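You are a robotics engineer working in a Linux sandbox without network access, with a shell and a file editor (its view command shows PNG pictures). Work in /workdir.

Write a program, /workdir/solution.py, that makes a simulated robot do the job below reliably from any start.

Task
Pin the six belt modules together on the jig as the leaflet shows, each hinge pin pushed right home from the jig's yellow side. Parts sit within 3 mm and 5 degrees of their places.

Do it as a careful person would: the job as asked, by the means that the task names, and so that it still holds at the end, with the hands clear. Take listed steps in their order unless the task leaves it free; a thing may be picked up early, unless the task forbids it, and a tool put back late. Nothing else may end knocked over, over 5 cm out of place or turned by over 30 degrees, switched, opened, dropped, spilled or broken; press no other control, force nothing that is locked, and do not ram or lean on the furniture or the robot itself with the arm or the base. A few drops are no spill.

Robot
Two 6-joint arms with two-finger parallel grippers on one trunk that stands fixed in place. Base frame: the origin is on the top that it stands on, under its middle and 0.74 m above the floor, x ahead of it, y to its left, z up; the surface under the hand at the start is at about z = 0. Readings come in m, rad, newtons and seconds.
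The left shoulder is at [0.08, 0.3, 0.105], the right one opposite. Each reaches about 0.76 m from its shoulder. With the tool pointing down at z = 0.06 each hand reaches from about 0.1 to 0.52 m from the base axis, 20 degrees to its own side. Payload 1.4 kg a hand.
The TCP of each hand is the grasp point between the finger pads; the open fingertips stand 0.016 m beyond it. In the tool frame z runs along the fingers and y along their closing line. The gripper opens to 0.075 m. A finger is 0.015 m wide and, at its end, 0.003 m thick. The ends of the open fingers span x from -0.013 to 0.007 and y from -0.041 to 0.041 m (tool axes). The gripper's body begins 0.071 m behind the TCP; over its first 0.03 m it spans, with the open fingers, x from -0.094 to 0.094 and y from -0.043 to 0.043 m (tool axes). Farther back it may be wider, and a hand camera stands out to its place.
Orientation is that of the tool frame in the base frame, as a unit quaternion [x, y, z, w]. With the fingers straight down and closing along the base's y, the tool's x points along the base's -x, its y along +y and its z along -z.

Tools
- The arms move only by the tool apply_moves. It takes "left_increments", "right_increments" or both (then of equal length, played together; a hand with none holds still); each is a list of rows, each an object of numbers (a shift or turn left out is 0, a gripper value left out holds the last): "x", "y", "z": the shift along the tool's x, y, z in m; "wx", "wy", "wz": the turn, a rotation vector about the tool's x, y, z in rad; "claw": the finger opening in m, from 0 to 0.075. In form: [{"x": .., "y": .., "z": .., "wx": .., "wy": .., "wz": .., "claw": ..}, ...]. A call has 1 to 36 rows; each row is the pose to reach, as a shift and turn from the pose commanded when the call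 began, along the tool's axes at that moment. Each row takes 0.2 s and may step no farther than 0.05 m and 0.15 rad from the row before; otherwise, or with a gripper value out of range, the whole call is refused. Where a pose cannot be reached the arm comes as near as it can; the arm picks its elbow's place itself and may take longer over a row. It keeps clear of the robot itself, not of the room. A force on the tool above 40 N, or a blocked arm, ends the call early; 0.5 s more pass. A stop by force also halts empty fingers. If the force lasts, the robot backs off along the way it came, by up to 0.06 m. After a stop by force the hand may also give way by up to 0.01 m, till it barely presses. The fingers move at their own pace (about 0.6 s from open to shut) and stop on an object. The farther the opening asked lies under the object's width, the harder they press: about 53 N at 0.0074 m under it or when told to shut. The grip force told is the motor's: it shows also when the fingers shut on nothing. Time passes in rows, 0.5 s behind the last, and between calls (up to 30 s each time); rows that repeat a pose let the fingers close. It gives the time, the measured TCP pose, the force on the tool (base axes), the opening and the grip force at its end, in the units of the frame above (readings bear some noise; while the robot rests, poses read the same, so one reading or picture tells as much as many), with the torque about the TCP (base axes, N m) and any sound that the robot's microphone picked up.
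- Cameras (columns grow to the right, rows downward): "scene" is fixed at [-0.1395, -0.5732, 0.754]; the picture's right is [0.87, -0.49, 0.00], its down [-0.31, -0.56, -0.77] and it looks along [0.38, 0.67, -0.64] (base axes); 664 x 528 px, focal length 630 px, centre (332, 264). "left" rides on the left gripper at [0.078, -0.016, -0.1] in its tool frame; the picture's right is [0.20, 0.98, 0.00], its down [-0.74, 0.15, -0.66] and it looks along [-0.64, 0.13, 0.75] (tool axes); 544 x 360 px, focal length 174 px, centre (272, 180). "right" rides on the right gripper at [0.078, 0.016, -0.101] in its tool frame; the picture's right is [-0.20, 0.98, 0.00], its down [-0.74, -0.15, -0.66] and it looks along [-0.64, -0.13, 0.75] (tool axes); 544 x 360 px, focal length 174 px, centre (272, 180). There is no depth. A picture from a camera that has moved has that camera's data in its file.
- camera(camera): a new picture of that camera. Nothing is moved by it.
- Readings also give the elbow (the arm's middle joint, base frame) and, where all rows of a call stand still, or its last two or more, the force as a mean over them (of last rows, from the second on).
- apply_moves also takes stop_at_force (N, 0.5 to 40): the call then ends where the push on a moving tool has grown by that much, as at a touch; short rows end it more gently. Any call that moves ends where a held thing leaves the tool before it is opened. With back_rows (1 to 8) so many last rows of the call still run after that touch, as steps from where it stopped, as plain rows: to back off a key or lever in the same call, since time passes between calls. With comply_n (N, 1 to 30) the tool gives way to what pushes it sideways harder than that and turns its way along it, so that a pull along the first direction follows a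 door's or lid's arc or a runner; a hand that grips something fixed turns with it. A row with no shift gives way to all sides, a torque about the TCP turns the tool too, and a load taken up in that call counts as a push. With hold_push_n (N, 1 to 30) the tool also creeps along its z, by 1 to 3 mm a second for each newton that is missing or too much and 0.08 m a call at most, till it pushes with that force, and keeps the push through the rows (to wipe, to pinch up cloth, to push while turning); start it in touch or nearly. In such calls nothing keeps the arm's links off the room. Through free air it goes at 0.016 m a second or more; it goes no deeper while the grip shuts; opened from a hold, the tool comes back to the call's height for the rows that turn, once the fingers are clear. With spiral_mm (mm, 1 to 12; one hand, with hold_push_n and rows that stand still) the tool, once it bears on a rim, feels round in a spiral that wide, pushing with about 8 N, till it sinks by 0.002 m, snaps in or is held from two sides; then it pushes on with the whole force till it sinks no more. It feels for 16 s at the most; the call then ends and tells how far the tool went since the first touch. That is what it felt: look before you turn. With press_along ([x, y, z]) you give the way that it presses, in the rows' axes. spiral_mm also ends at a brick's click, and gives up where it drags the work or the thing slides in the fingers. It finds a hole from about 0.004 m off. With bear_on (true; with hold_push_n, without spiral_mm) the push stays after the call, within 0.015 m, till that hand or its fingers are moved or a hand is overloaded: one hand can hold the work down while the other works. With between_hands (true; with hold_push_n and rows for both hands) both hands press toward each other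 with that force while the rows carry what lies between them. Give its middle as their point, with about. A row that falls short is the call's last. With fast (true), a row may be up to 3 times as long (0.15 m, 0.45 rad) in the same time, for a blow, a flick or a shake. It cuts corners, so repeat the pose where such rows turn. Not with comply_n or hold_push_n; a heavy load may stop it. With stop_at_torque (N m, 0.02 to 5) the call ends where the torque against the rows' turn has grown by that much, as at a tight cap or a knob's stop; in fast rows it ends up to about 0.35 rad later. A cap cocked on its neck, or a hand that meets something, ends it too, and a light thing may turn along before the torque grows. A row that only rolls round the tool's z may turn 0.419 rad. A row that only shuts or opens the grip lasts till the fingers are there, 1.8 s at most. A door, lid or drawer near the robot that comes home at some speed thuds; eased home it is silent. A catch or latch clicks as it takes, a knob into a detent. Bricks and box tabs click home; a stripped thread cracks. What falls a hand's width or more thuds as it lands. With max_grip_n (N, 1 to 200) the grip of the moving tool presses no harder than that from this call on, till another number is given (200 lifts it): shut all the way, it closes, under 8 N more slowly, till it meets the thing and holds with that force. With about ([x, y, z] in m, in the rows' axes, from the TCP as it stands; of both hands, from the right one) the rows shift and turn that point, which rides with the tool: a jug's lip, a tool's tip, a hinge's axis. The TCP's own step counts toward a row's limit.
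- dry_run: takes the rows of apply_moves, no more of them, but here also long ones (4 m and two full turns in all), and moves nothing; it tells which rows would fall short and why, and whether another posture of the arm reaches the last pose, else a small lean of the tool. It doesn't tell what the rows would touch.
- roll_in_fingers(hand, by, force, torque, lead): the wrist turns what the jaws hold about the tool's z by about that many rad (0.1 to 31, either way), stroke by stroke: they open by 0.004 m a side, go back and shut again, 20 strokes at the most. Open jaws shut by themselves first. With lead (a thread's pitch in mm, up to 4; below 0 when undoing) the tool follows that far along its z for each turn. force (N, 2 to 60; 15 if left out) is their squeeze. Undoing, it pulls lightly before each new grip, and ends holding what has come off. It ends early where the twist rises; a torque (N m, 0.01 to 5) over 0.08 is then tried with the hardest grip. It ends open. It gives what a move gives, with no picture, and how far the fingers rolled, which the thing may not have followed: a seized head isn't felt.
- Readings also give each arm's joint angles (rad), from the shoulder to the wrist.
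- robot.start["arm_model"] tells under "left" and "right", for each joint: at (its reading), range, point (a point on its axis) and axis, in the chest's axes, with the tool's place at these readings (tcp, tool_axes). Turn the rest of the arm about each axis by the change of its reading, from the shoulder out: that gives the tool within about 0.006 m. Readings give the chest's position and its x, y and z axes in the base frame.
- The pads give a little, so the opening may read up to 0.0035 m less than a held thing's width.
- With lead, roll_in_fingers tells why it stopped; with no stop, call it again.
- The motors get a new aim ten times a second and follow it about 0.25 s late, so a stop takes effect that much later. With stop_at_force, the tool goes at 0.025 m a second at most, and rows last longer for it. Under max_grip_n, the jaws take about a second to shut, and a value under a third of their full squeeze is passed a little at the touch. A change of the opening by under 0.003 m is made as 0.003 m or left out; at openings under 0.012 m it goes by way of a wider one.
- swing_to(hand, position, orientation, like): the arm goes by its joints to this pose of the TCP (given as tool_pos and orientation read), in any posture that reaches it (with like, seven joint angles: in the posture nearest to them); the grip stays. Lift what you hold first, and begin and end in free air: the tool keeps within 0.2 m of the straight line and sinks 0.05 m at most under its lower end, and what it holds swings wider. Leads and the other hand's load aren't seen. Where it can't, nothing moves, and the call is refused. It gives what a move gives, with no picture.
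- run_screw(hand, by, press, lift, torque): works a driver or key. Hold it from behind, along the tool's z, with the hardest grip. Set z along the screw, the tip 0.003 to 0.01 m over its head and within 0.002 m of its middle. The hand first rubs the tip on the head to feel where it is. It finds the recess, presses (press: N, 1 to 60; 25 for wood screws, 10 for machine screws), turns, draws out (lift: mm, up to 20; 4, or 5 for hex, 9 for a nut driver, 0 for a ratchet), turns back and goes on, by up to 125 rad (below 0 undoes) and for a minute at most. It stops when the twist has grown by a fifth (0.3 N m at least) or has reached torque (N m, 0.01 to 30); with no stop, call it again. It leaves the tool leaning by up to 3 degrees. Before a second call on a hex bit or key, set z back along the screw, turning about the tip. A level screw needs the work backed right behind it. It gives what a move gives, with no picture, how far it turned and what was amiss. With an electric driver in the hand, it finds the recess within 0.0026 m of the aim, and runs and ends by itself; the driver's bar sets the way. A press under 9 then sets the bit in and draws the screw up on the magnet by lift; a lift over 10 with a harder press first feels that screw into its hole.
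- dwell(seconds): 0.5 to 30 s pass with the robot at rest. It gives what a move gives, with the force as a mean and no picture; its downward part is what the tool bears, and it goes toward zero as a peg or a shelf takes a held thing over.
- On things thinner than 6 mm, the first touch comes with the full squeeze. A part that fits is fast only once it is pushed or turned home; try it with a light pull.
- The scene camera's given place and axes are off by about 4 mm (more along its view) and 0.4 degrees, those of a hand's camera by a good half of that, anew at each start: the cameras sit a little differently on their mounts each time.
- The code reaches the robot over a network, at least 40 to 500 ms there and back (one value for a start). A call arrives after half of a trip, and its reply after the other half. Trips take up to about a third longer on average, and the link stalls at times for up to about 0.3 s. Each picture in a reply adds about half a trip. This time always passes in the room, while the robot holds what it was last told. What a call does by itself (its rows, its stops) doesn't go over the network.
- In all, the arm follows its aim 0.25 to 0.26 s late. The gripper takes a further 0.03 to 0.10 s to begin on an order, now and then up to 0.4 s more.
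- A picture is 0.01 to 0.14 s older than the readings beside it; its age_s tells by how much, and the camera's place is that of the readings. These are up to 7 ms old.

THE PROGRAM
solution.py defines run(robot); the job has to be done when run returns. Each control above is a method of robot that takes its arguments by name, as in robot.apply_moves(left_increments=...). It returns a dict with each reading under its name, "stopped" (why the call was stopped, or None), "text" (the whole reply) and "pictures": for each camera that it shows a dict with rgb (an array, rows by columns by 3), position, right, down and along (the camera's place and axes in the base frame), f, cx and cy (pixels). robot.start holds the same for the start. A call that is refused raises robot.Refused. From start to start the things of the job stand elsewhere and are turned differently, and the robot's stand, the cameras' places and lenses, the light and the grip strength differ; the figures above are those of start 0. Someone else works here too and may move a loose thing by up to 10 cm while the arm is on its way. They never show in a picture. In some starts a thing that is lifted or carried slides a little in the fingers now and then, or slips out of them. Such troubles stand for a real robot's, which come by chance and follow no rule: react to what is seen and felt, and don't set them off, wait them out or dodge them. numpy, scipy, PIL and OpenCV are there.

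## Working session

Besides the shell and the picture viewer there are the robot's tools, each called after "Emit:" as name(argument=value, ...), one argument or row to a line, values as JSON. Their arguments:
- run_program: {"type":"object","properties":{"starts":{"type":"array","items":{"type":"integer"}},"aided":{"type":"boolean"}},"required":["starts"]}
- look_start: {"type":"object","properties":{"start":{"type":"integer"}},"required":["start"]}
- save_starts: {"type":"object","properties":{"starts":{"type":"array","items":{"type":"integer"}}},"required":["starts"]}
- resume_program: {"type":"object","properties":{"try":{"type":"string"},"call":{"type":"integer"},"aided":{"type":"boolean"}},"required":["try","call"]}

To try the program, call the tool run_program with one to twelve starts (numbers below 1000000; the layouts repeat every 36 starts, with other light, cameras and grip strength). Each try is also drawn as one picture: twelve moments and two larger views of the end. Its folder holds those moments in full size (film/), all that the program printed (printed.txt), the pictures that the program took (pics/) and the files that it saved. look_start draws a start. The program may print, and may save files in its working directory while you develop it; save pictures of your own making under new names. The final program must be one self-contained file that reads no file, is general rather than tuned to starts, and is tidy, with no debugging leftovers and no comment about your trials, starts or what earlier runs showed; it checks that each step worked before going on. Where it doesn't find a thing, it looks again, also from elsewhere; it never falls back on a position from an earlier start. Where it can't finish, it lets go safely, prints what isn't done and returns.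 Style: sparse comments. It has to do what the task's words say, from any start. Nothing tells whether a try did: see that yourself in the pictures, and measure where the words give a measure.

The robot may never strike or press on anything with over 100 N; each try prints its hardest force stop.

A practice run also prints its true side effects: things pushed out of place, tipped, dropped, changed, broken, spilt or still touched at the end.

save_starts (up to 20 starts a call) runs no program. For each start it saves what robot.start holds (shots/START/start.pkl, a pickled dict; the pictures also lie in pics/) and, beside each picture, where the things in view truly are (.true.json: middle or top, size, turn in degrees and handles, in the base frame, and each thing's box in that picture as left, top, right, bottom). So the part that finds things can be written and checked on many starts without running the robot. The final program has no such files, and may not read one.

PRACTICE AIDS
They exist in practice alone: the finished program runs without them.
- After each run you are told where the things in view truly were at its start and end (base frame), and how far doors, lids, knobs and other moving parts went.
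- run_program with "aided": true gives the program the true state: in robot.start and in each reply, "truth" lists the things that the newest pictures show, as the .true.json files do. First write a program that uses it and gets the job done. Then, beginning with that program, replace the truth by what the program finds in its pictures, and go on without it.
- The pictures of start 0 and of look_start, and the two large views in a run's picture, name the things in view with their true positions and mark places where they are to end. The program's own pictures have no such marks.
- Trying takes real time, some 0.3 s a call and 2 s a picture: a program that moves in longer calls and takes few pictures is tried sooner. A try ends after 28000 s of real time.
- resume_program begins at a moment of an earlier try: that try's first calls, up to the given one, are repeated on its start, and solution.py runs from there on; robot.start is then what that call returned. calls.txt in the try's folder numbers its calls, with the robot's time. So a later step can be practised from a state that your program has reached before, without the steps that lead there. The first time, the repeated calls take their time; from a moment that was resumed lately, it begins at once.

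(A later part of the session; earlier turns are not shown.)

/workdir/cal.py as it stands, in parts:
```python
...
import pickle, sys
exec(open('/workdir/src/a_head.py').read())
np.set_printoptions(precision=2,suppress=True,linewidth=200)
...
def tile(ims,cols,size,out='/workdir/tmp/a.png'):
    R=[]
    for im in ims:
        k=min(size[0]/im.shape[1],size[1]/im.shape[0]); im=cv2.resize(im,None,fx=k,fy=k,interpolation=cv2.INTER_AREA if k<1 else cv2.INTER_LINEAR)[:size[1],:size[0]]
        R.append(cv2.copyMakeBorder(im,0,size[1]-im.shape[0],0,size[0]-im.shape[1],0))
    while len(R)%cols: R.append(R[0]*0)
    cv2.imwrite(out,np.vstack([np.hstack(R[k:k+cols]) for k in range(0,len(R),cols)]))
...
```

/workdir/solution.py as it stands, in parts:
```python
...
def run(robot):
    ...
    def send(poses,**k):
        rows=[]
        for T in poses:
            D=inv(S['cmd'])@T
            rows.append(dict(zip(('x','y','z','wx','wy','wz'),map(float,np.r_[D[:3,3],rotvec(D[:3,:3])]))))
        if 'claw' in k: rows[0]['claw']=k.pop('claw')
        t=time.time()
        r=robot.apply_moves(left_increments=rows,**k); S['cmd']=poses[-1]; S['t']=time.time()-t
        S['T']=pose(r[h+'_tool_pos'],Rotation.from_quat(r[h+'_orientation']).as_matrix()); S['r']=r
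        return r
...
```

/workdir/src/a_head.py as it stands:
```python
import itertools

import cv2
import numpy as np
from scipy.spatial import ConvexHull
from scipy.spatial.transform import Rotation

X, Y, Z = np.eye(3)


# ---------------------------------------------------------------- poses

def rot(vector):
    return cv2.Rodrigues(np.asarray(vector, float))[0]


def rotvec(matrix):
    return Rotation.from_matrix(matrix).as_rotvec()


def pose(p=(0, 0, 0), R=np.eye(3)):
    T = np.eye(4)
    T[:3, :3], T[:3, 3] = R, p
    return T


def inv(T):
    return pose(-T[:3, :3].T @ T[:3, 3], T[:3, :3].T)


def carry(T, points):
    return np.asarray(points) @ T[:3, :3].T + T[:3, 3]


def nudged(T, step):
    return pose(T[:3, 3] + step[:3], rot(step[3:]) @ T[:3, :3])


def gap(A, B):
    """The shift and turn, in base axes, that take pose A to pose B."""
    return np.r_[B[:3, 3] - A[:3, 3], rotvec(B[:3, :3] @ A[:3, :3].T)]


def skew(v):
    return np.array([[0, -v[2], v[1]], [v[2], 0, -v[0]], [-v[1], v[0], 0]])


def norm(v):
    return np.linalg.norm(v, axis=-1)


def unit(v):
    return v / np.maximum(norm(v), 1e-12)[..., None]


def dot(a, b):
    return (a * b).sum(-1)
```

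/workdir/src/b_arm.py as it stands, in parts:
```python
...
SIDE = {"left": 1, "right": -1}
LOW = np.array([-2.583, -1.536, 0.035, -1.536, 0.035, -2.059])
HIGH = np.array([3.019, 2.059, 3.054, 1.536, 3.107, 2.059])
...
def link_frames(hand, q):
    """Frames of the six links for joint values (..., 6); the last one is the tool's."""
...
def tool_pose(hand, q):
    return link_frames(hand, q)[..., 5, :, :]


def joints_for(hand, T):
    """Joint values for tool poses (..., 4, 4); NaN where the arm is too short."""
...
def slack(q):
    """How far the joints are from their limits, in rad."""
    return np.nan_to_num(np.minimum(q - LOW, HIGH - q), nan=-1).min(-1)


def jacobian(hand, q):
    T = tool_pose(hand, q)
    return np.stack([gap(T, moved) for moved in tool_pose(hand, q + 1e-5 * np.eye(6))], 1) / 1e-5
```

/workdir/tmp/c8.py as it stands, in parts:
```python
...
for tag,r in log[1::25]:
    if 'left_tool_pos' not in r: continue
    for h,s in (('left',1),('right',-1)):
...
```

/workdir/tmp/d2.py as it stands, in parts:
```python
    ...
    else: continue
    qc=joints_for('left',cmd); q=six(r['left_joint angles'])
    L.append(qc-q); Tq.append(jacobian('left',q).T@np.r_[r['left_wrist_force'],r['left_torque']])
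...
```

Emit:
run_program(
  starts=[13],
  aided=true,
)

```text
start 13: the program ran to its end; ended at 221 s after 57 calls; force stops 0; side effects: none; picture: runs/007_start13/film.png
truly, at the start (base frame, m): belt module middle [0.21, 0.149, 0.008], turned 53.0 degrees; flight module middle [0.304, 0.207, 0.022], turned 25.0 degrees; belt module middle [0.333, 0.11, 0.008], turned 117.0 degrees; belt module middle [0.164, 0.304, 0.008], turned 149.0 degrees; flight module middle [0.273, 0.398, 0.022], turned 51.0 degrees; belt module middle [0.376, 0.368, 0.008], turned -30.0 degrees; hinge pin middle [0.267, -0.253, 0.021], turned -90.0 degrees; hinge pin middle [0.267, -0.298, 0.021], turned -90.0 degrees; hinge pin middle [0.267, -0.339, 0.021], turned -90.0 degrees; hinge pin middle [0.267, -0.384, 0.021], turned -90.0 degrees; hinge pin middle [0.267, -0.425, 0.021], turned -90.0 degrees; leaflet middle [0.518, -0.022, 0.133], turned -86.0 degrees
truly, at the end (base frame, m): belt module middle [0.21, 0.149, 0.008], turned 53.0 degrees; flight module middle [0.365, 0.208, 0.022], turned 26.0 degrees; belt module middle [0.333, 0.11, 0.008], turned 117.0 degrees; flight module middle [0.273, 0.398, 0.022], turned 51.0 degrees; belt module middle [0.376, 0.368, 0.008], turned -30.0 degrees; hinge pin middle [0.267, -0.253, 0.021], turned -90.0 degrees; hinge pin middle [0.267, -0.298, 0.021], turned -90.0 degrees; hinge pin middle [0.267, -0.339, 0.021], turned -90.0 degrees; hinge pin middle [0.267, -0.384, 0.021], turned -90.0 degrees; hinge pin middle [0.267, -0.425, 0.021], turned -90.0 degrees; leaflet middle [0.518, -0.022, 0.133], turned -86.0 degrees
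d16x1 t 1.76 joint [-0.1  1.   0.2 -0.5 -0.1 -0.5] [1.9 2.2 1.8 2.2 1.4 1.6] tcp [ 0.1  0.  -0.3  0.2  0.6 -0.3] [0.3 0.4 0.3 1.2 2.6 2.3]
d10x1 t 1.84 joint [ 0.2  0.8  0.5  0.1 -0.7 -1.6] [1.2 1.1 2.  1.7 1.6 1.8] tcp [-0.2 -0.  -0.3 -0.1  1.6 -1.8] [0.4 0.3 0.4 1.8 1.7 1.2]
d8x2 t 2.25 joint [-0.2  0.8  0.6  0.4  0.9  0.3] [1.5 1.9 1.6 1.6 2.2 2. ] tcp [-0.2  0.3 -0.3  1.5  1.3  0.5] [0.3 0.1 0.4 2.  2.  2.1]
d14x2 t 2.82 joint [0.4 0.4 0.3 1.1 0.3 0.2] [1.7 1.7 2.1 1.1 1.7 2.1] tcp [-0.3  0.1 -0.1  0.9  1.5 -0.2] [0.3 0.4 0.2 1.7 1.  1.9]
d8x3 t 3.74 joint [-0.7  0.2  1.4 -0.3 -1.4 -0.9] [0.9 2.  1.9 1.6 1.6 1.3] tcp [-0.3  0.1 -0.3 -0.9  1.7 -0.2] [0.3 0.2 0.2 1.7 1.8 1.7]
30 [250.2 280.3  32.4] [ 1.6  5.3  5.8 -9.1 -0.2 -0.4] [0.7, -0.2, 1.5] [-0.01, 0.08, 0.03] None
27 [250.5 279.9  29.6] [-0.4  4.4  7.5 -9.9 -0.2 -0.4] [0.4, 0.0, 1.5] [0.02, 0.05, 0.03] None
24 [250.  280.3  26.2] [ 1.   8.   2.9 -6.9 -0.3  1. ] [0.2, -0.3, 0.7] [-0.01, 0.06, -0.01] None
21 [249.9 280.4  23.6] [  1.9   7.3   4.9 -10.2  -0.2  -0.1] [0.5, -0.3, 1.1] [0.0, 0.05, 0.04] None
18 [249.9 280.2  19.6] [ 0.7  5.5  2.3 -5.7 -0.2  0.7] [-0.7, -0.1, 0.4] [0.01, 0.08, 0.0] None
15 [250.7 279.8  16.6] [-1.2  4.3  3.7 -4.1 -0.3  0.8] [-0.5, 0.8, 1.2] [0.01, 0.06, -0.05] None
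12 [250.7 280.1  15.6] [  0.4   8.5   8.7 -13.2  -0.3   0.4] [1.3, 0.4, 4.8] [-0.03, -0.08, 0.01] None
9 [250.8 280.5  15.4] [  2.4  16.   14.4 -24.4  -0.5   0.4] [-0.9, -0.4, 6.6] [0.06, -0.09, 0.03] None
6 [250.8 280.6  15.2] [  2.8  22.   21.3 -37.3  -0.5   0.8] [1.4, -0.1, 11.8] [0.0, 0.04, 0.03] None
3 [250.8 280.6  15.1] [  2.8  28.3  28.3 -50.6  -0.5   0.8] [0.9, -0.3, 14.4] [0.01, -0.07, 0.04] None
0 [250.7 280.3  15. ] [  1.2  35.   35.  -64.   -0.5   1.2] [0.2, -0.5, 15.8] [0.0, -0.1, 0.01] None
-3 [250.6 279.5  14.6] [ -2.6  41.2  41.  -76.2  -0.5  -0.6] [1.1, -0.7, 19.8] [0.04, 0.0, 0.0] None
-6 [250.6 279.9  14.5] [ -0.6  48.2  47.5 -89.7  -0.5  -0.6] [1.1, -0.9, 20.2] [0.03, -0.07, 0.02] None
-9 [250.6 279.9  14.3] [  -0.6   55.1   53.8 -102.8   -0.5   -0.6] [0.5, 0.1, 23.5] [0.03, -0.06, 0.03] None
```

```bash
cd /workdir; df -h . | tail -1; cat > src/c_shapes.py <<'EOF'


# ---------------------------------------------------------------- shapes (drawn in mm)

MM = 0.001
TABLE, WHITE, BLUE, YELLOW, ORANGE, DARK, STEEL, OTHER = range(8)


def box(x0, x1, y0, y1, z0, z1):
    return np.array(list(itertools.product((x0, x1), (y0, y1), (z0, z1))), float)


def lathe(profile, y=0.0, sides=16):
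    angles = (np.arange(sides) + .5) * 2 * np.pi / sides
    return np.array([(x, y + 1.006 * r * np.cos(a), 1.006 * r * np.sin(a)) for x, r in profile for a in angles])


class Solid:
    """A convex piece of one colour."""

    def __init__(self, corners, colour, outlined=True):
        self.corners, self.colour, self.edges = corners * MM, colour, []
        hull = ConvexHull(self.corners)
        self.planes = np.unique(hull.equations.round(7), axis=0)
        self.centre = self.corners.mean(0)
        self.radius = norm(self.corners - self.centre).max()
        normals = hull.equations[:, :3]
        for i, k in itertools.product(range(len(normals) * outlined), range(3)):
            j = hull.neighbors[i, k]
            if j > i and normals[i] @ normals[j] < .9999:
                self.edges.append((*self.corners[np.delete(hull.simplices[i], k)], normals[i], normals[j]))

    def outside(self, points):
        return (points @ self.planes[:, :3].T + self.planes[:, 3]).max(-1)

    def entry(self, origin, rays):
        slope = rays @ self.planes[:, :3].T
        with np.errstate(divide="ignore", invalid="ignore"):
            t = -(self.planes[:, :3] @ origin + self.planes[:, 3]) / slope
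        near, far = np.where(slope < 0, t, 0).max(1), np.where(slope > 0, t, np.inf).min(1)
        return np.where(near < far - 1e-4, near, np.inf)


class Shape:
    """Solids with sample points on their edges, and coarser blocks to keep clear of."""

    def __init__(self, solids, blocks=(), spacing=1.5 * MM):
        self.solids, self.blocks = solids, [Solid(b, OTHER, False) for b in blocks]
        self.corners = np.vstack([s.corners for s in solids])
        samples = [np.zeros((0, 13))]
        for solid in solids:
            twins = [s for s in solids if s is not solid and s.colour == solid.colour]
            rows = [np.r_[a + (b - a) * (k + .5) / n, unit(b - a), n1, n2, norm(b - a) / n]
                    for a, b, n1, n2 in solid.edges for n in [round(norm(b - a) / spacing)] for k in range(n)]
            rows = np.reshape(rows, (-1, 13))
            for twin in twins:
                rows = rows[twin.outside(rows[:, :3]) > 1e-5]
            samples.append(rows)
        self.points, self.tangents, self.faces_a, self.faces_b, lengths = np.split(np.vstack(samples), [3, 6, 9, 12], 1)
        self.lengths = lengths[:, 0]


def module_shape(colour):
    """x runs along the hinges; the origin is the middle of the slot."""
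    solids, blocks = [], [box(-27.5, 27.5, -10.2, 10.2, -8, 8)]
    for turn in ([1, 1, 1], [-1, -1, 1]):
        solids += [Solid(box(11, 27.5, -10.2, 10.2, -7.9, 7.9) * turn, colour),
                   Solid(box(-11, 11, 5, 10.2, -7.9, 7.9) * turn, colour)]
        for x in (23.3, 4.65, -14.):
            solids += [Solid(lathe([(x - 4.2, 7.6), (x + 4.2, 7.6)], 19.1) * turn, colour),
                       Solid(box(x - 4.2, x + 4.2, 10.2, 19.1, -7.45, 7.45) * turn, colour, False)]
        blocks.append(lathe([(-18.2, 7.8), (27.5, 7.8)], 19.1, 8) * turn)
    if colour == BLUE:
        blocks.append(box(-26.8, 26.8, -2.3, 2.3, 7.9, 35.9))
        solids.append(Solid(blocks[-1], colour))
    return Shape(solids, blocks)


def jig_shape():
    blocks = [box(-29.6, 29.6, -149.7, 149.7, 0, 5.1), box(-17.9, 17.9, -124.6, 124.6, 5.1, 35.2)]
    solids = [Solid(b, DARK) for b in blocks]
    solids += [Solid(box(-29.7, -17.9, -125, 125, 5.1, 5.3), YELLOW), Solid(box(-18.1, -17.9, -125, 125, 5.7, 29.5), YELLOW)]
    for y in PEGS / MM:
        peg = np.vstack([box(-10.5, 10.5, -4.5, 4.5, 35.2, 43.2), box(-8.65, 8.65, -2.7, 2.7, 49.4, 49.4)])
        solids.append(Solid(peg + y * Y, STEEL))
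    return Shape(solids, blocks + [box(-10.5, 10.5, -99.5, 99.5, 35.2, 49.4)], 2 * MM)


def pin_shape():
    """x runs from the head to the tip."""
    head, shaft = [(-34, 6), (-22, 6)], [(-22, 2.58), (28, 2.58), (34, 1.2)]
    return Shape([Solid(lathe(head), ORANGE), Solid(lathe(shaft, sides=12), STEEL)],
                 [lathe(head, sides=8), lathe(shaft, sides=8)], 1.0 * MM)


def rack_shape():
    blocks = [box(-23.5, 23.5, -104.4, 104.4, 0, 4.5), box(-23.5, -17.5, -104.4, 104.4, 4.5, 18),
              box(17.5, 23.5, -104.4, 104.4, 4.5, 18)]
    return Shape([Solid(b, DARK) for b in blocks], blocks, 2 * MM)


def leaflet_shape():
    """The printed side faces -x; the origin is the middle of its foot."""
    prism = np.array([(x, y, z) for y in (-210, 210) for x, z in ((0, 0), (193, 0), (116, 265), (108, 265))], float)
    return Shape([Solid(prism, OTHER, False)], [prism])


def finger_shape(side):
    """In the tool's axes, with the pad at y = 0."""
    cuts = [[(6, 0, 14.2), (6, 2.7, 14.2), (-5.8, 0, 13.3), (-5.8, 2.7, 13.3)],
            [(6.4, .7, -12.8), (6.4, 7.3, -12.8), (-29.6, .9, -12.8), (-29.6, 3.6, -12.8)],
            [(6.4, 3.4, -54.5), (6.4, 24.8, -54.5), (-57.5, 2.3, -54.5), (-57.5, 5, -54.5)]]
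    solids = [Solid(np.array(a + b) * [1, side, 1], DARK) for a, b in zip(cuts, cuts[1:])]
    return Shape(solids + [Solid(box(-60, 8, 1, 27, -71, -54.5) * [1, side, 1], DARK, False)], spacing=2 * MM)


PEGS = (2.5 - np.arange(6)) * 38 * MM
HINGES = (PEGS[1:] + PEGS[:-1]) / 2
BELT = (WHITE, BLUE, WHITE, WHITE, BLUE, WHITE)     # the leaflet's order, from the left
BELT_HEIGHT, BELT_HALF_WIDTH, MODULE_HALF_HEIGHT = 43.2 * MM, 27.5 * MM, 8 * MM
PIN_HALF, PIN_NECK, HEAD_MIDDLE, HEAD_RADIUS = 34 * MM, -22 * MM, -28 * MM, 6 * MM
CRADLES = np.array([(-3.4, y, 21) for y in (86, 41, 0, -45, -86)]) * MM

SHAPES = {WHITE: module_shape(WHITE), BLUE: module_shape(BLUE), ORANGE: pin_shape(), "jig": jig_shape(),
          "rack": rack_shape(), "leaflet": leaflet_shape(), "finger+": finger_shape(1), "finger-": finger_shape(-1),
          "palm": Shape([Solid(box(-94, 12, -45, 45, -92, -57), DARK, False)])}
EOF
cat > src/d_belief.py <<'EOF'


# ---------------------------------------------------------------- what is believed to be where

class Unknown:
    """Six numbers of the belief."""

    def __init__(self, world, value, sigma):
        self.world, self.value = world, value
        self.slot = slice(len(world.cov), len(world.cov) + 6)
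        world.cov = np.pad(world.cov, (0, 6))
        world.unknowns.append(self)
        self.forget(sigma)

    def forget(self, sigma):
        self.fade(0.0, sigma)

    def fade(self, kept, sigma):
        cov = self.world.cov
        cov[self.slot] *= kept
        cov[:, self.slot] *= kept
        self.doubt(np.sqrt(1 - kept ** 2) * np.asarray(sigma))

    def doubt(self, sigma):
        self.world.cov[self.slot, self.slot] += np.diag(np.square(sigma))

    def shift(self, step):
        self.value = self.value + step


class Body(Unknown):
    """A pose on a parent (a body, an arm, or None for the table), uncertain in its own axes."""

    def __init__(self, world, kind, T, sigma, parent=None):
        super().__init__(world, T, sigma)
        self.kind, self.parent, self.present = kind, parent, kind is not None

    @property
    def shape(self):
        return SHAPES[self.kind]

    @property
    def pose(self):
        return self.value if self.parent is None else self.parent.pose @ self.value

    @property
    def place(self):
        return self.pose[:3, 3]

    def put(self, T, sigma, parent=None):
        self.value, self.parent, self.present = T, parent, True
        self.forget(sigma)

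    def shift(self, step):
        self.value = self.value @ pose(step[:3], rot(step[3:]))

    def sway(self):
        """How the body moves, as a twist about the base origin, with each number of the belief."""
        H = np.zeros((6, len(self.world.cov))) if self.parent is None else self.parent.sway()
        H[:, self.slot] += twist_at(self.place) @ np.kron(np.eye(2), self.pose[:3, :3])
        return H


def twist_at(point):
    A = np.eye(6)
    A[:3, 3:] = skew(point)
    return A


def spread(along, up, tilt, yaw):
    return np.array([along, along, up, tilt, tilt, yaw])


class World:
    def __init__(self):
        self.cov, self.unknowns, self.arms = np.zeros((0, 0)), [], []

    @property
    def bodies(self):
        return [u for u in self.unknowns if isinstance(u, Body) and u.present]

    def shift(self, step):
        for unknown in self.unknowns:
            if step[unknown.slot].any():
                unknown.shift(step[unknown.slot])

    def save(self):
        return self.cov.copy(), [dict(vars(u)) for u in self.unknowns]

    def restore(self, saved):
        self.cov = saved[0].copy()
        for unknown, state in zip(self.unknowns, saved[1]):
            vars(unknown).update(state)


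def cast(bodies, origin, rays):
    """For unit rays: the distance to what is hit first, its colour and its number in bodies (-1: none)."""
    with np.errstate(divide="ignore"):
        depth = np.where(rays[:, 2] < 0, (-MM - origin[2]) / rays[:, 2], 9.0)
    colour, owner = np.where(rays[:, 2] < 0, TABLE, OTHER), np.full(len(rays), -1)
    for number, body in enumerate(bodies):
        T = inv(body.pose)
        start, local = carry(T, origin), rays @ T[:3, :3].T
        for solid in body.shape.solids:
            toward = solid.centre - start
            near = np.flatnonzero((local @ toward) ** 2 > toward @ toward - solid.radius ** 2)
            if len(near):
                entry = solid.entry(start, local[near])
                first = entry < depth[near]
                depth[near[first]], colour[near[first]], owner[near[first]] = entry[first], solid.colour, number
    return depth, colour, owner
EOF
cat > src/e_view.py <<'EOF'


# ---------------------------------------------------------------- pictures

def ramp(value, zero, one):
    return np.clip((value - zero) / (one - zero), 0, 1)


def table_colour(images):
    pixels = np.vstack([image.reshape(-1, 3)[::7] for image in images]) + 4.0
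    red, blue = np.log(pixels[:, 1] / pixels[:, 0]), np.log(pixels[:, 1] / pixels[:, 2])
    green = (pixels[:, 1] > 45) & (red > .05) & (blue > 0) & (red + blue > .25) & (red + blue < 1.2)
    return np.median(pixels[green], 0) - 4 if green.sum() > 500 else np.array([102., 123., 105.])


def colour_maps(rgb, table):
    """How well each pixel suits each colour, judged against the table's green."""
    logs = np.log((cv2.GaussianBlur(rgb.astype(np.float32), (0, 0), .6) + 8) / np.float32(table + 8))
    a, b, light = logs[..., 0] - logs[..., 1], logs[..., 2] - logs[..., 1], logs.mean(-1)
    blue, orange = ramp(b - a, .2, .45), ramp(a, .42, .6) * ramp(b, .15, 0)
    yellow = ramp(b, -.12, -.35) * (1 - orange) * ramp(a, .1, .2)
    plain = np.clip(1 - blue - orange - yellow, 0, 1)
    green = plain * ramp(a + b, .21, .11) * ramp(light, -1.2, -.7) * ramp(light, .65, .45)
    grey = plain - green
    return np.stack([green, grey * ramp(light, -.9, .1), blue, yellow, orange, grey * ramp(light, .1, -.4),
                     grey + .4 * green, np.full_like(a, .5)])


class View:
    """A picture with the camera that took it and how the arms stood."""

    def __init__(self, world, camera, picture, table):
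        self.world, self.camera, self.rgb = world, camera, picture["rgb"]
        self.focal, self.centre = picture["f"], np.array([picture["cx"], picture["cy"]]) - .5
        self.size = np.array(self.rgb.shape[1::-1])
        self.postures = [(arm.read, arm.width) for arm in world.arms]
        self.maps = colour_maps(self.rgb, table)
        root = np.sqrt(self.rgb.astype(np.float32) / 255)
        light = root @ np.float32([.3, .59, .11])
        self.tones = np.dstack([light, root[..., 0] - light, root[..., 2] - light])
        self.blurred = {}
        self.open = self.unhidden()

    def recall(self):
        for arm, posture in zip(self.world.arms, self.postures):
            arm.assume(*posture)

    def pixels(self, seen):
        return seen[..., :2] / np.maximum(seen[..., 2:], .005) * self.focal + self.centre

    def project(self, points):
        return self.pixels(carry(inv(self.camera.pose), points))

    def rays(self, uv):
        return unit(np.c_[(uv - self.centre) / self.focal, np.ones(len(uv))]) @ self.camera.pose[:3, :3].T

    def ground(self, uv, height):
        """Where a pixel's ray meets a level plane."""
        ray, origin = self.rays(np.array([uv]))[0], self.camera.place
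        return origin + ray * (height - origin[2]) / min(ray[2], -.02)

    def inside(self, uv, border=0):
        return ((uv >= border) & (uv <= self.size - 1 - border)).all(-1)

    def at(self, image, uv, *layer):
        u, v = np.moveaxis(np.clip(uv + .5, 0, self.size - 1).astype(np.int32), -1, 0)
        return image[(*layer, v, u)]

    def soft(self, blur):
        if blur not in self.blurred:
            self.blurred[blur] = np.stack([cv2.GaussianBlur(m, (0, 0), blur) for m in self.maps]) if blur else self.maps
        return self.blurred[blur]

    def outline(self, body):
        mask = np.zeros(self.rgb.shape[:2], np.uint8)
        T = inv(self.camera.pose) @ body.pose
        for solid in body.shape.solids:
            seen = carry(T, solid.corners)
            if seen[:, 2].max() > .01:
                cv2.fillConvexPoly(mask, cv2.convexHull(self.pixels(seen).round().astype(np.int32)), 1)
        return mask

    def unhidden(self):
        """Where no arm but the camera's own gripper may stand in the way."""
        mask = np.ones(self.rgb.shape[:2], np.uint8)
        balls = [TRUNK] + [arm.balls(arm.q)[:LINK_BALLS if arm is self.camera.parent else None] for arm in self.world.arms]
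        for *place, radius in np.vstack(balls):
            seen = carry(inv(self.camera.pose), place)
            if seen[2] > 1.2 * radius:
                rim = cv2.convexHull(self.pixels(seen + radius * BALL).round().astype(np.int32))
                cv2.fillConvexPoly(mask, rim, 0)
        return mask > 0

    def beyond_gripper(self, group=()):
        """The open part of the picture, less the own gripper and its load unless these are looked at."""
        arm, mask = self.camera.parent, self.open
        if arm is not None and not any(body.parent is arm for body in group):
            for body in self.world.bodies:
                if body.parent is arm:
                    mask = mask & (cv2.dilate(self.outline(body), np.ones((3, 3))) == 0)
        return mask

    def blobs(self, colour, height, least):
        """Patches of a colour as (place, area), both reckoned on a level plane."""
        strong = self.maps[colour] > (.75 if colour == WHITE else .5)
        mask = cv2.morphologyEx((strong & self.beyond_gripper()).astype(np.uint8), cv2.MORPH_CLOSE, np.ones((3, 3)))
        _, _, stats, middles = cv2.connectedComponentsWithStats(mask)
        found = []
        for pixels, uv in zip(stats[1:, 4], middles[1:]):
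            if pixels >= 4:
                place, right, down = (self.ground(uv + step, height) for step in ([0, 0], [1, 0], [0, 1]))
                area = pixels * norm(np.cross(right - place, down - place))
                if area > least and -.1 < place[0] < .75 and abs(place[1]) < .9:
                    found.append((place, area))
        return found


BALL = unit(np.array([p for p in itertools.product((-1, 0, 1), repeat=3) if any(p)], float))


class Fit:
    """Brings the belief about a group of bodies into line with one picture."""

    def __init__(self, view, group):
        self.view, self.group, self.world = view, group, view.world
        self.others = [body for body in self.world.bodies if body not in group]
        self.open = view.beyond_gripper(group)
        self.step = np.zeros(len(self.world.cov))
        self.rng = np.random.default_rng(0)

    def move(self, step):
        self.world.shift(step)
        self.step += step

    def patches(self, count):
        """Points on the group and just around it, with the colours that they should show."""
        view, origin = self.view, self.view.camera.place
        shape = np.max([view.outline(body) for body in self.group], 0)
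        rim = int(np.clip(np.sqrt(shape.sum()) / 7, 2, 12))
        v, u = np.nonzero(cv2.dilate(shape, cv2.getStructuringElement(cv2.MORPH_ELLIPSE, (2 * rim + 1,) * 2)))
        rays = view.rays(np.c_[u, v][self.rng.permutation(len(u))[:count]])
        depth, colour, owner = cast(self.group, origin, rays)
        own = owner >= 0
        if own.sum() < 8:
            return None
        nearest = (rays @ rays[own].T).argmax(1)
        depth = np.where(own, depth, np.minimum(depth, depth[own][nearest]))
        behind, backdrop, _ = cast(self.others, origin, rays)
        keep = (behind > depth - MM) & (own | (backdrop != OTHER))
        colour = np.where(own, colour, backdrop)[keep]
        kinds = colour + 8 * own[keep]
        weight = np.bincount(kinds)[kinds] ** -.5
        return (origin + rays * depth[:, None])[keep], colour, weight / max(weight.sum(), 1e-9), own[keep]

    def agreement(self, uv, colour, weight, blur):
        seen = weight * (self.view.inside(uv) & self.view.at(self.open, uv))
        return (dot(seen, self.view.at(self.view.soft(blur), uv, colour)) + .35 * (1 - seen.sum(-1))), seen.sum(-1)

    def search(self, tries):
        """Cross-entropy search on the colours, within the present doubt."""
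        view = self.view
        H = self.group[0].sway() - view.camera.sway()
        values, vectors = np.linalg.eigh(H @ self.world.cov @ H.T)
        vectors, roots = vectors[:, values > 1e-12], np.sqrt(values[values > 1e-12])
        to_state = self.world.cov @ H.T @ vectors / roots
        where, scatter = np.zeros(len(roots)), 1.3 * np.eye(len(roots))
        for _ in range(3):
            found = self.patches(600)
            if found is None or not len(found[0]):
                return
            points, colour, weight, _ = found
            T, twists = inv(view.camera.pose), (vectors * roots).T
            flow = np.float32((twists[:, None, :3] + np.cross(twists[:, None, 3:], points)) @ T[:3, :3].T)
            seen, best = np.float32(carry(T, points)), np.zeros(len(roots))
            for _ in range(4):
                steps = best + self.rng.normal(size=(tries, len(roots))) @ scatter.T
                steps[0] = best
                uv = view.pixels(seen + np.tensordot(np.float32(steps), flow, 1))
                reach = np.median(norm(uv - uv[0]))
                if reach < .8:
                    break
                score = self.agreement(uv, colour, weight, int(2 ** np.clip(np.log2(reach / 4) // 1, -1, 3)))[0]
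                elite = steps[np.argsort(.002 * dot(steps + where, steps + where) - score)[:tries // 14]]
                best = elite[:len(elite) // 2].mean(0)
                scatter = np.linalg.cholesky(.8 * np.atleast_2d(np.cov(elite.T)) + .2 * scatter @ scatter.T)
                tries = min(tries, 250)
            self.move(to_state @ best)
            where += best
            if reach < .8:
                return

    def edges(self):
        """Per body, the edge samples in sight and the colours on their two sides."""
        view, origin, found = self.view, self.view.camera.place, []
        for body in self.group:
            shape, T = body.shape, body.pose
            sight = shape.points - carry(inv(T), origin)
            a, b = dot(shape.faces_a, sight) < 0, dot(shape.faces_b, sight) < 0
            ahead = (carry(T, shape.points) - origin) @ view.camera.pose[:3, 2] > .02
            index = np.flatnonzero(ahead & ((a != b) | (a & b & (dot(shape.faces_a, shape.faces_b) < .85))))
            uv = self.lay(body, index)[1]
            index = index[view.inside(uv, 4) & view.at(self.open, uv)]
            points, uv, normal, length = self.lay(body, index)
            rays = view.rays(np.vstack([uv, uv - 1.3 * normal, uv + 1.3 * normal]))
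            depth, colour, owner = (x.reshape(3, -1) for x in cast(self.group + self.others, origin, rays))
            distance = norm(points - origin)
            crowded = ((owner[1:] >= len(self.group)) & (depth[1:] < distance - 3 * MM)).any(0)
            keep = (depth[0] > distance - .8 * MM) & ~crowded
            found.append((body, index[keep], colour[1:, keep], np.minimum(length[keep], 3)))
        return found

    def lay(self, body, index):
        shape, T = body.shape, body.pose
        points = carry(T, shape.points[index])
        uv = self.view.project(points)
        along = (self.view.project(points + 1e-4 * shape.tangents[index] @ T[:3, :3].T) - uv) / 1e-4
        return points, uv, unit(along)[:, ::-1] * [1, -1], norm(along) * shape.lengths[index]

    def trace(self, uv, normal, colours, reach):
        """The likeliest edge on each normal, and the trust in it."""
        view, offsets = self.view, np.arange(-reach - 1, reach + 1.01, .5)
        line, profile = uv[:, None] + offsets[:, None] * normal[:, None], 0
        for side in (-.8, 0, .8):
            spots = np.float32(line + side * normal[:, None, ::-1] * [-1, 1])
            profile += cv2.remap(view.tones, spots[..., 0], spots[..., 1], cv2.INTER_LINEAR, borderMode=cv2.BORDER_REPLICATE) / 3
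        slope, offsets = norm(profile[:, 3:] - profile[:, :-3]), offsets[1:-2] + .25
        before, here, after = slope[:, :-2], slope[:, 1:-1], slope[:, 2:]
        offsets = offsets[1:-1] + .25 * np.clip((before - after) / np.minimum(before - 2 * here + after, -1e-6), -1, 1)
        suits = 1
        for colour, side in zip(colours, (-1.6, 1.6)):
            spots = uv[:, None] + (offsets + side)[..., None] * normal[:, None]
            suits = suits * (.2 + .8 * view.at(view.maps, spots, colour[:, None]))
        trust = ((here >= before) & (here > after)) * ramp(here, .02, .08) * np.sqrt(suits)
        pick = np.arange(len(uv)), (trust * np.exp(-.5 * (offsets / (.6 * reach)) ** 2)).argmax(1)
        return uv + offsets[pick][:, None] * normal, trust[pick]

    def refine(self, reaches):
        """Iterated Kalman update on the edges; gives the share of them that were found."""
        view, cov = self.view, self.world.cov
        for k, reach in enumerate(reaches):
            if k in (0, len(reaches) - 2):
                edges = [edge for edge in self.edges() if len(edge[1])]
            marks = []
            for body, index, colours, length in edges:
                _, uv, normal, _ = self.lay(body, index)
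                target, trust = self.trace(uv, normal, colours, reach)
                border = np.where(colours[0] != colours[1], 1, .5 if reach < 3 else .1)
                marks.append((body, index, target, normal, trust, length * border))
            for _ in range(2):
                A, b, self.found = np.zeros_like(cov), np.zeros(len(cov)), {}
                T, own = view.camera.pose, view.camera.sway()
                for body, index, target, normal, trust, length in marks:
                    points = carry(body.pose, body.shape.points[index])
                    seen = carry(inv(T), points)
                    miss = dot(target - view.pixels(seen), normal)
                    pull = np.c_[normal, -dot(normal, seen[:, :2]) / seen[:, 2]] * view.focal / seen[:, 2:] @ T[:3, :3].T
                    J, H = np.c_[pull, np.cross(points, pull)], body.sway() - own
                    weight = length * trust / (1 + (miss / (.33 * reach)) ** 2) / EDGE_NOISE ** 2
                    A += H.T @ (J.T * weight @ J) @ H
                    b += H.T @ (J.T @ (weight * miss))
                    self.found[body] = np.array([dot(length, np.minimum(2 * trust, 1) * (abs(miss) < .8)), length.sum()])
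                gain = np.linalg.solve(np.eye(len(cov)) + cov @ A, cov)
                self.move(gain @ (b + A @ self.step) - self.step)
        self.world.cov = (gain + gain.T) / 2
        hits, self.length = sum(self.found.values(), np.zeros(2))
        return hits / max(self.length, 30)

    def run(self, tries=250):
        """Fits, and gives a score from 0 to 1."""
        if tries:
            self.search(tries)
        self.edge_score = self.refine((4, 3, 2, 1.5))
        found, self.colour_score, self.seen = self.patches(1200), 0.0, 0.0
        if found is not None and len(found[0]):
            points, colour, weight, own = found
            uv = self.view.project(points)
            scores = []
            for part in (own, ~own):
                seen = weight * part * self.view.at(self.open, uv)
                scores.append((dot(seen, self.view.at(self.view.maps, uv, colour)) + 1e-4) / (seen.sum() + 2e-4))
            self.colour_score = min(scores[0], np.mean(scores))
        return np.sqrt(self.edge_score * self.colour_score)


EDGE_NOISE = 2.0    # px, for one px of edge; generous, since neighbours err alike
EOF
```

```text
/dev/vda        252G  1.8G   80G   3% /
```

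```bash
cd /workdir; python - <<'EOF'
import re
s=open('src/c_shapes.py').read()
s=s.replace('''        return (points @ self.planes[:, :3].T + self.planes[:, 3]).max(-1)
''','''        """A lower bound of the distance; below zero inside."""
        beyond = norm(np.maximum(np.maximum(self.corners.min(0) - points, points - self.corners.max(0)), 0))
        return np.maximum((points @ self.planes[:, :3].T + self.planes[:, 3]).max(-1), np.where(beyond > 0, beyond, -1))
''')
open('src/c_shapes.py','w').write(s)
EOF
cat > src/f_motion.py <<'EOF'


# ---------------------------------------------------------------- the arms

def chain(a, b, radius, count):
    return np.c_[np.linspace(a, b, count), np.full(count, radius)] * MM


def skin(shape, spacing):
    """Points on the edges of a shape's solids."""
    points = np.vstack([np.linspace(a, b, int(norm(b - a) / spacing) + 2)
                        for solid in shape for a, b, _, _ in Solid(solid.corners / MM, OTHER).edges])
    return points[np.unique((points / (.4 * spacing)).round(), axis=0, return_index=True)[1]]


# Balls (x, y, z, radius) that fill each link, in its own frame; the gripper's are in the tool's.
LINKS = [np.vstack([chain((0, 0, 20), (0, 0, 62), 39, 3), chain((20, -14, 105), (20, 14, 105), 38, 2)]),
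         chain((0, 0, 40), (0, 0, 240), 34, 8),
         np.vstack([chain((0, 0, 0), (-50, 0, 40), 45, 3), chain((-60, 0, 75), (-60, 0, 215), 33, 6)]),
         np.vstack([chain((0, -10, 0), (0, 10, 0), 36, 2), chain((-25, 0, 40), (-55, 0, 74), 35, 2)]),
         chain((0, 0, 0), (0, 0, 50), 35, 3),
         np.vstack([chain((x, -38, -76), (x, 38, -76), 19, 5) for x in (-78, -55, -30, -7)]
                   + [chain((-10, 0, -115), (60, -16, -120), 12, 5), chain((87, -16, -111), (87, -16, -111), 23, 1)])]
LINK_BALLS = sum(map(len, LINKS[:3]))
POST_BALLS, TURRET_BALLS = len(LINKS[0]) + len(LINKS[1]), len(LINKS[0])
TRUNK = np.vstack([chain((0, 0, 10), (0, 0, 20), 58, 2), chain((0, 0, 60), (-8, 0, 90), 40, 2),
                   chain((-12, 0, 110), (-130, 0, 560), 28, 14)])
FINGER_SKIN = skin(SHAPES["finger+"].solids, 7 * MM)
LOAD_SKIN = {kind: skin(SHAPES[kind].blocks, 12 * MM) for kind in (WHITE, BLUE, ORANGE)}
MOUNT = pose([.078, -.016, -.101], Rotation.from_matrix(
    [[.2035, -.7386, -.6427], [.9791, .1535, .1337], [0, -.6564, .7544]]).as_matrix())

OPEN = 0.075
STIFFNESS = np.array([80, 80, 80, 10, 10, 10])                  # N m / rad
BIAS = np.array([.02, .02, .02, .04, .04, .04])                 # how far the joints truly stand from their readings
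PLAY = np.array([.003, .004, .004, .006, .006, .006])           # the part of that which changes with posture
SHIVER = [np.array([.6, 1, -1, 1, .8, .8]) * a * (-1) ** k for k, a in enumerate(np.linspace(.023, .005, 11))]


class Trouble(Exception):
    """A step did not work out."""


class Arm:
    def __init__(self, world, robot, hand):
        self.world, self.robot, self.hand, self.side = world, robot, hand, SIDE[hand]
        self.bias, self.play = Unknown(world, np.zeros(6), BIAS), Unknown(world, np.zeros(6), PLAY)
        mount = np.diag([1, self.side, 1, 1]) @ MOUNT @ np.diag([self.side, 1, 1, 1])
        self.camera = Body(world, None, mount, spread(2 * MM, 2 * MM, .003, .003), self)
        self.fingers = [Body(world, kind, pose(), np.zeros(6), self) for kind in ("finger+", "finger-")]
        self.gripper = self.fingers + [Body(world, "palm", pose(), np.zeros(6), self)]
        self.links = [balls * [1, self.side, 1, 1] for balls in LINKS]
        self.read, self.cached = np.zeros(6), (None, None)
        self.note(robot.start)
        self.command = tool_pose(hand, self.read)
        world.arms.append(self)

    def note(self, reply):
        read = np.delete(np.array(reply[self.hand + "_joint angles"], float), 2)
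        miss = reply[self.hand + "_tool_pos"] - tool_pose(self.hand, read)[:3, 3]
        J = jacobian(self.hand, read)[:3]
        self.latest = read + J.T @ np.linalg.solve(J @ J.T + .002 * np.eye(3), miss), reply[self.hand + "_width"]
        self.assume(*self.latest)

    def assume(self, read, width):
        kept = np.exp(-norm(read - self.read))
        self.play.value = kept * self.play.value
        self.play.fade(kept, PLAY)
        self.read, self.width = read, width
        for finger, side in zip(self.fingers, (1, -1)):
            finger.value = pose(side * width / 2 * Y)

    @property
    def q(self):
        return self.read + self.bias.value + self.play.value

    @property
    def pose(self):
        key = self.q.tobytes()
        if key != self.cached[0]:
            self.cached = key, tool_pose(self.hand, self.q)
        return self.cached[1]

    @property
    def load(self):
        return next((b for b in self.world.bodies if b.parent is self and b not in self.gripper), None)

    def sway(self):
        H = np.zeros((6, len(self.world.cov)))
        H[:, self.bias.slot] = H[:, self.play.slot] = twist_at(self.pose[:3, 3]) @ jacobian(self.hand, self.q)
        return H

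    def balls(self, q):
        frames = link_frames(self.hand, q)
        places = np.concatenate([carry(frames[..., k, :, :], balls[:, :3]) for k, balls in enumerate(self.links)], -2)
        radii = np.broadcast_to(np.vstack(self.links)[:, 3:], places.shape[:-1] + (1,))
        return np.concatenate([places, radii], -1)

    # -- room to move

    def room(self, qs, width, load=None, ignore=(), extra=()):
        """Per posture, the clearance of the bulky parts and that of the fingers and the load (kind, pose in the hand)."""
        balls, tools = self.balls(qs), tool_pose(self.hand, qs)
        moving, own = balls[:, TURRET_BALLS:], balls[:, :POST_BALLS]
        fine = [(FINGER_SKIN + width / 2 * Y) * [1, side, 1] for side in (1, -1)]
        if load:
            fine.append(carry(load[1], LOAD_SKIN[load[0]]))
        fine = carry(tools, np.vstack(fine))
        things = [(b.shape, b.pose) for b in self.world.bodies if not isinstance(b.parent, Arm) and b not in ignore]
        things += list(extra)
        bulky = (nearness(things, moving[..., :3], .08) - moving[..., 3]).min(1)
        slim = nearness(things, fine, .03).min(1)
        other = next(arm for arm in self.world.arms if arm is not self)
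        fixed = np.vstack([TRUNK, other.balls(other.q)])[None]
        tips = np.concatenate([fine[:, ::5], np.full(fine[:, ::5].shape[:2] + (1,), .002)], -1)
        for a, b in ((moving, fixed), (balls[:, LINK_BALLS + 2:], own), (tips, fixed), (tips, own)):
            bulky = np.minimum(bulky, apart(a, b))
        return bulky, slim

    def route(self, goal, width):
        """Joint waypoints to the goal that keep clear of everything known."""
        start, load = self.q, self.load and (self.load.kind, self.load.value)
        wanted = np.minimum([[.012], [.018]], np.min(self.room(np.array([start, goal]), width, load), 1, keepdims=True) - MM)

        def clear(a, b):
            qs = np.linspace(a, b, int(abs(b - a).max() / .035) + 2)
            return all((self.room(part, width, load) >= wanted).all() for part in (qs[::5], qs))

        if clear(start, goal):
            return [goal]
        rng = np.random.default_rng(0)
        for size in np.linspace(.05, 1, 300):
            vias = [start + (goal - start) * share + size * np.array([.5, .6, .5, .4, .2, .6]) * rng.normal(size=6) - [0, .6 * size, 0, 0, 0, 0]
                    for share in np.sort(rng.random(rng.integers(1, 3)))]
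            path = [start, *np.clip(vias, LOW + [.1, .1, .45, .1, .3, .1], HIGH - .1), goal]
            if all(map(clear, path, path[1:])):
                return path[1:]
        raise Trouble(f"the {self.hand} arm finds no free way")

    # -- moving

    def send(self, qs, claw=None, **options):
        """Plays true joint postures, one a row. Gives why the robot stopped, if it did."""
        poses = list(tool_pose(self.hand, np.array(qs) - (self.q - self.read)))
        while poses:
            rows, origin = [], inv(self.command)
            while poses and len(rows) < 36 and (not rows or norm(gap(self.command, poses[0])[3:]) < 2.6):
                last = poses.pop(0)
                step = np.r_[(origin @ last)[:3, 3], rotvec((origin @ last)[:3, :3])]
                rows.append(dict(zip(("x", "y", "z", "wx", "wy", "wz"), map(float, step))))
            if claw is not None:
                rows[0]["claw"] = float(claw)
            reply = self.robot.apply_moves(**{self.hand + "_increments": rows}, **options)
            for arm in self.world.arms:
                arm.note(reply)
            self.command = last
            if reply["stopped"] or any("out of reach" in key for key in reply):
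                self.command = tool_pose(self.hand, self.read)
                return reply["stopped"] or "out of reach"
        return None

    def paced(self, path, speed):
        """Rows along joint waypoints that begin at the commanded posture and ease in and out."""
        rows, start = [], joints_for(self.hand, self.command) + self.q - self.read
        for a, b in zip([start, *path], path):
            poses = tool_pose(self.hand, np.linspace(a, b, 9))
            steps = np.array([gap(A, B) for A, B in zip(poses, poses[1:])])
            count = int(8 * max(norm(steps[:, :3]).max() / (.2 * speed), norm(steps[:, 3:]).max() / .1)) + 1
            if count > 3:
                shares = np.cumsum(np.r_[.3, .6, np.ones(count - 1), .6, .3])
            else:
                shares = np.arange(1., count + 1)
            rows += [a + (b - a) * share / shares[-1] for share in shares]
        return rows

    def go(self, path, speed=.15, claw=None, settle=False):
        """Follows joint waypoints. To settle is to shake off the joints' friction at the end."""
        rows = self.paced(path, speed)
        rows += [path[-1] + shiver for shiver in SHIVER] + [path[-1]] if settle else [path[-1]]
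        stopped = self.send(rows, claw)
        if stopped:
            raise Trouble(f"the {self.hand} arm was stopped: {stopped}")
        if settle:
            self.command = nudged(self.command, .35 * gap(self.command, tool_pose(self.hand, self.read)))

    def posture(self, T):
        q = joints_for(self.hand, T)
        if slack(q - (self.q - self.read)) < 0:
            raise Trouble(f"the {self.hand} arm cannot reach that far")
        return q

    def travel(self, T, first=(), claw=None, settle=False):
        self.go(self.route(self.posture(T), max(self.width, claw or 0)), claw=claw, settle=settle)

    def slide(self, *poses, speed=.06, claw=None, settle=False):
        """Goes to poses near at hand on straight lines."""
        rows = []
        for A, B in zip((self.pose,) + poses, poses):
            count = int(norm(gap(A, B)[:3]) / .03) + 1
            rows += [self.posture(nudged(A, gap(A, B) * (k + 1) / count)) for k in range(count)]
        self.go(rows, speed, claw, settle)


def nearness(things, points, far):
    """Distance of points from the table and from things (shape, pose), exact up to far."""
    distance = points[..., 2].copy()
    for shape, T in things:
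        local = carry(inv(T), points)
        near = ((local > shape.corners.min(0) - far) & (local < shape.corners.max(0) + far)).all(-1)
        if near.any():
            distance[near] = np.min([distance[near]] + [block.outside(local[near]) for block in shape.blocks], 0)
    return distance


def apart(a, b):
    """The least gap between two sets of balls, per posture."""
    square = dot(a[..., :3], a[..., :3])[..., None] + dot(b[..., :3], b[..., :3])[:, None] - 2 * a[..., :3] @ b[..., :3].swapaxes(1, 2)
    return (np.sqrt(np.maximum(square, 0)) - a[..., 3:] - b[:, None, :, 3]).min((1, 2))
EOF
python - <<'EOF'
s=open('/workdir/src/a_head.py').read()
s=s.replace("return np.asarray(points) @ T[:3, :3].T + T[:3, 3]","""points = np.asarray(points)
    return points @ T[..., :3, :3].swapaxes(-1, -2) + (T[..., None, :3, 3] if points.ndim > 1 else T[..., :3, 3])""")
open('/workdir/src/a_head.py','w').write(s)
EOF
cat > tmp/g1.py <<'EOF'
import glob,pickle,time
t=time.time()
for f in sorted(glob.glob('/workdir/src/[a-f]_*.py')): exec(open(f).read())
print('load',time.time()-t,len(FINGER_SKIN),{k:len(v) for k,v in LOAD_SKIN.items()},{k:len(v.points) for k,v in SHAPES.items()})
class R: pass
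ims=[]
for i in (1,3,6,8,13,24):
    r=R(); r.start=pickle.load(open(f'/workdir/shots/{i}/start.pkl','rb'))
    w=World(); arms=[Arm(w,r,h) for h in SIDE]
    p=r.start['pictures']['scene']
    cam=Body(w,None,pose(p['position'],Rotation.from_matrix(np.stack([p['right'],p['down'],p['along']],1)).as_matrix()),spread(.004,.006,.007,.007))
    v=View(w,cam,p,table_colour([p['rgb']]))
    im=((p['rgb'][:,:,::-1]/255.)**.6*255).astype(np.uint8)
    cs,_=cv2.findContours((~v.open).astype(np.uint8),cv2.RETR_LIST,cv2.CHAIN_APPROX_NONE); cv2.drawContours(im,cs,-1,(0,0,255),1)
    ims.append(cv2.resize(im,(664,528)))
    print([ (a.pose[:3,3]-r.start[a.hand+'_tool_pos'])*1e3 for a in arms], [abs(a.read-np.delete(r.start[a.hand+'_joint angles'],2)).max() for a in arms])
t=time.time(); print(arms[0].room(np.tile(arms[0].q,(100,1)),.075)[0][0],time.time()-t)
cv2.imwrite('/workdir/tmp/a.png',np.vstack([np.hstack(ims[:3]),np.hstack(ims[3:])]))
EOF
python tmp/g1.py
```

```text
load 0.5106856822967529 171 {1: 112, 2: 126, 4: 20} {1: 886, 2: 1060, 4: 964, 'jig': 2806, 'rack': 784, 'leaflet': 0, 'finger+': 255, 'finger-': 255, 'palm': 0}
[array([-3.44625428e-03, -2.20073982e-05, -2.63555976e-04]), array([-0.00376807, -0.00370786,  0.00307716])] [np.float64(0.0004359381327316836), np.float64(0.0006364202988172916)]
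[array([0.00248054, 0.00013323, 0.00256707]), array([ 0.00161303, -0.00607768, -0.00379538])] [np.float64(0.0005430605264957755), np.float64(0.0010170846534523067)]
[array([-0.00436571,  0.00286119,  0.00189317]), array([-0.00407012, -0.00049045, -0.00123262])] [np.float64(0.0005636777208335442), np.float64(0.0007126908888723804)]
[array([-2.25390567e-03,  8.63825074e-05,  5.05868113e-03]), array([-0.00154048, -0.00022674, -0.00689194])] [np.float64(0.0008125106226463674), np.float64(0.0011804683047885178)]
[array([-0.00013058,  0.00174194, -0.00107315]), array([ 0.00419016, -0.00177954, -0.00310905])] [np.float64(0.0002954611857030895), np.float64(0.0005854160998393088)]
[array([0.00276929, 0.00176175, 0.00070486]), array([ 0.00520116, -0.00158588, -0.00797782])] [np.float64(0.00039282440706345234), np.float64(0.0009403609605413144)]
0.10442900150353046 0.005798816680908203
```

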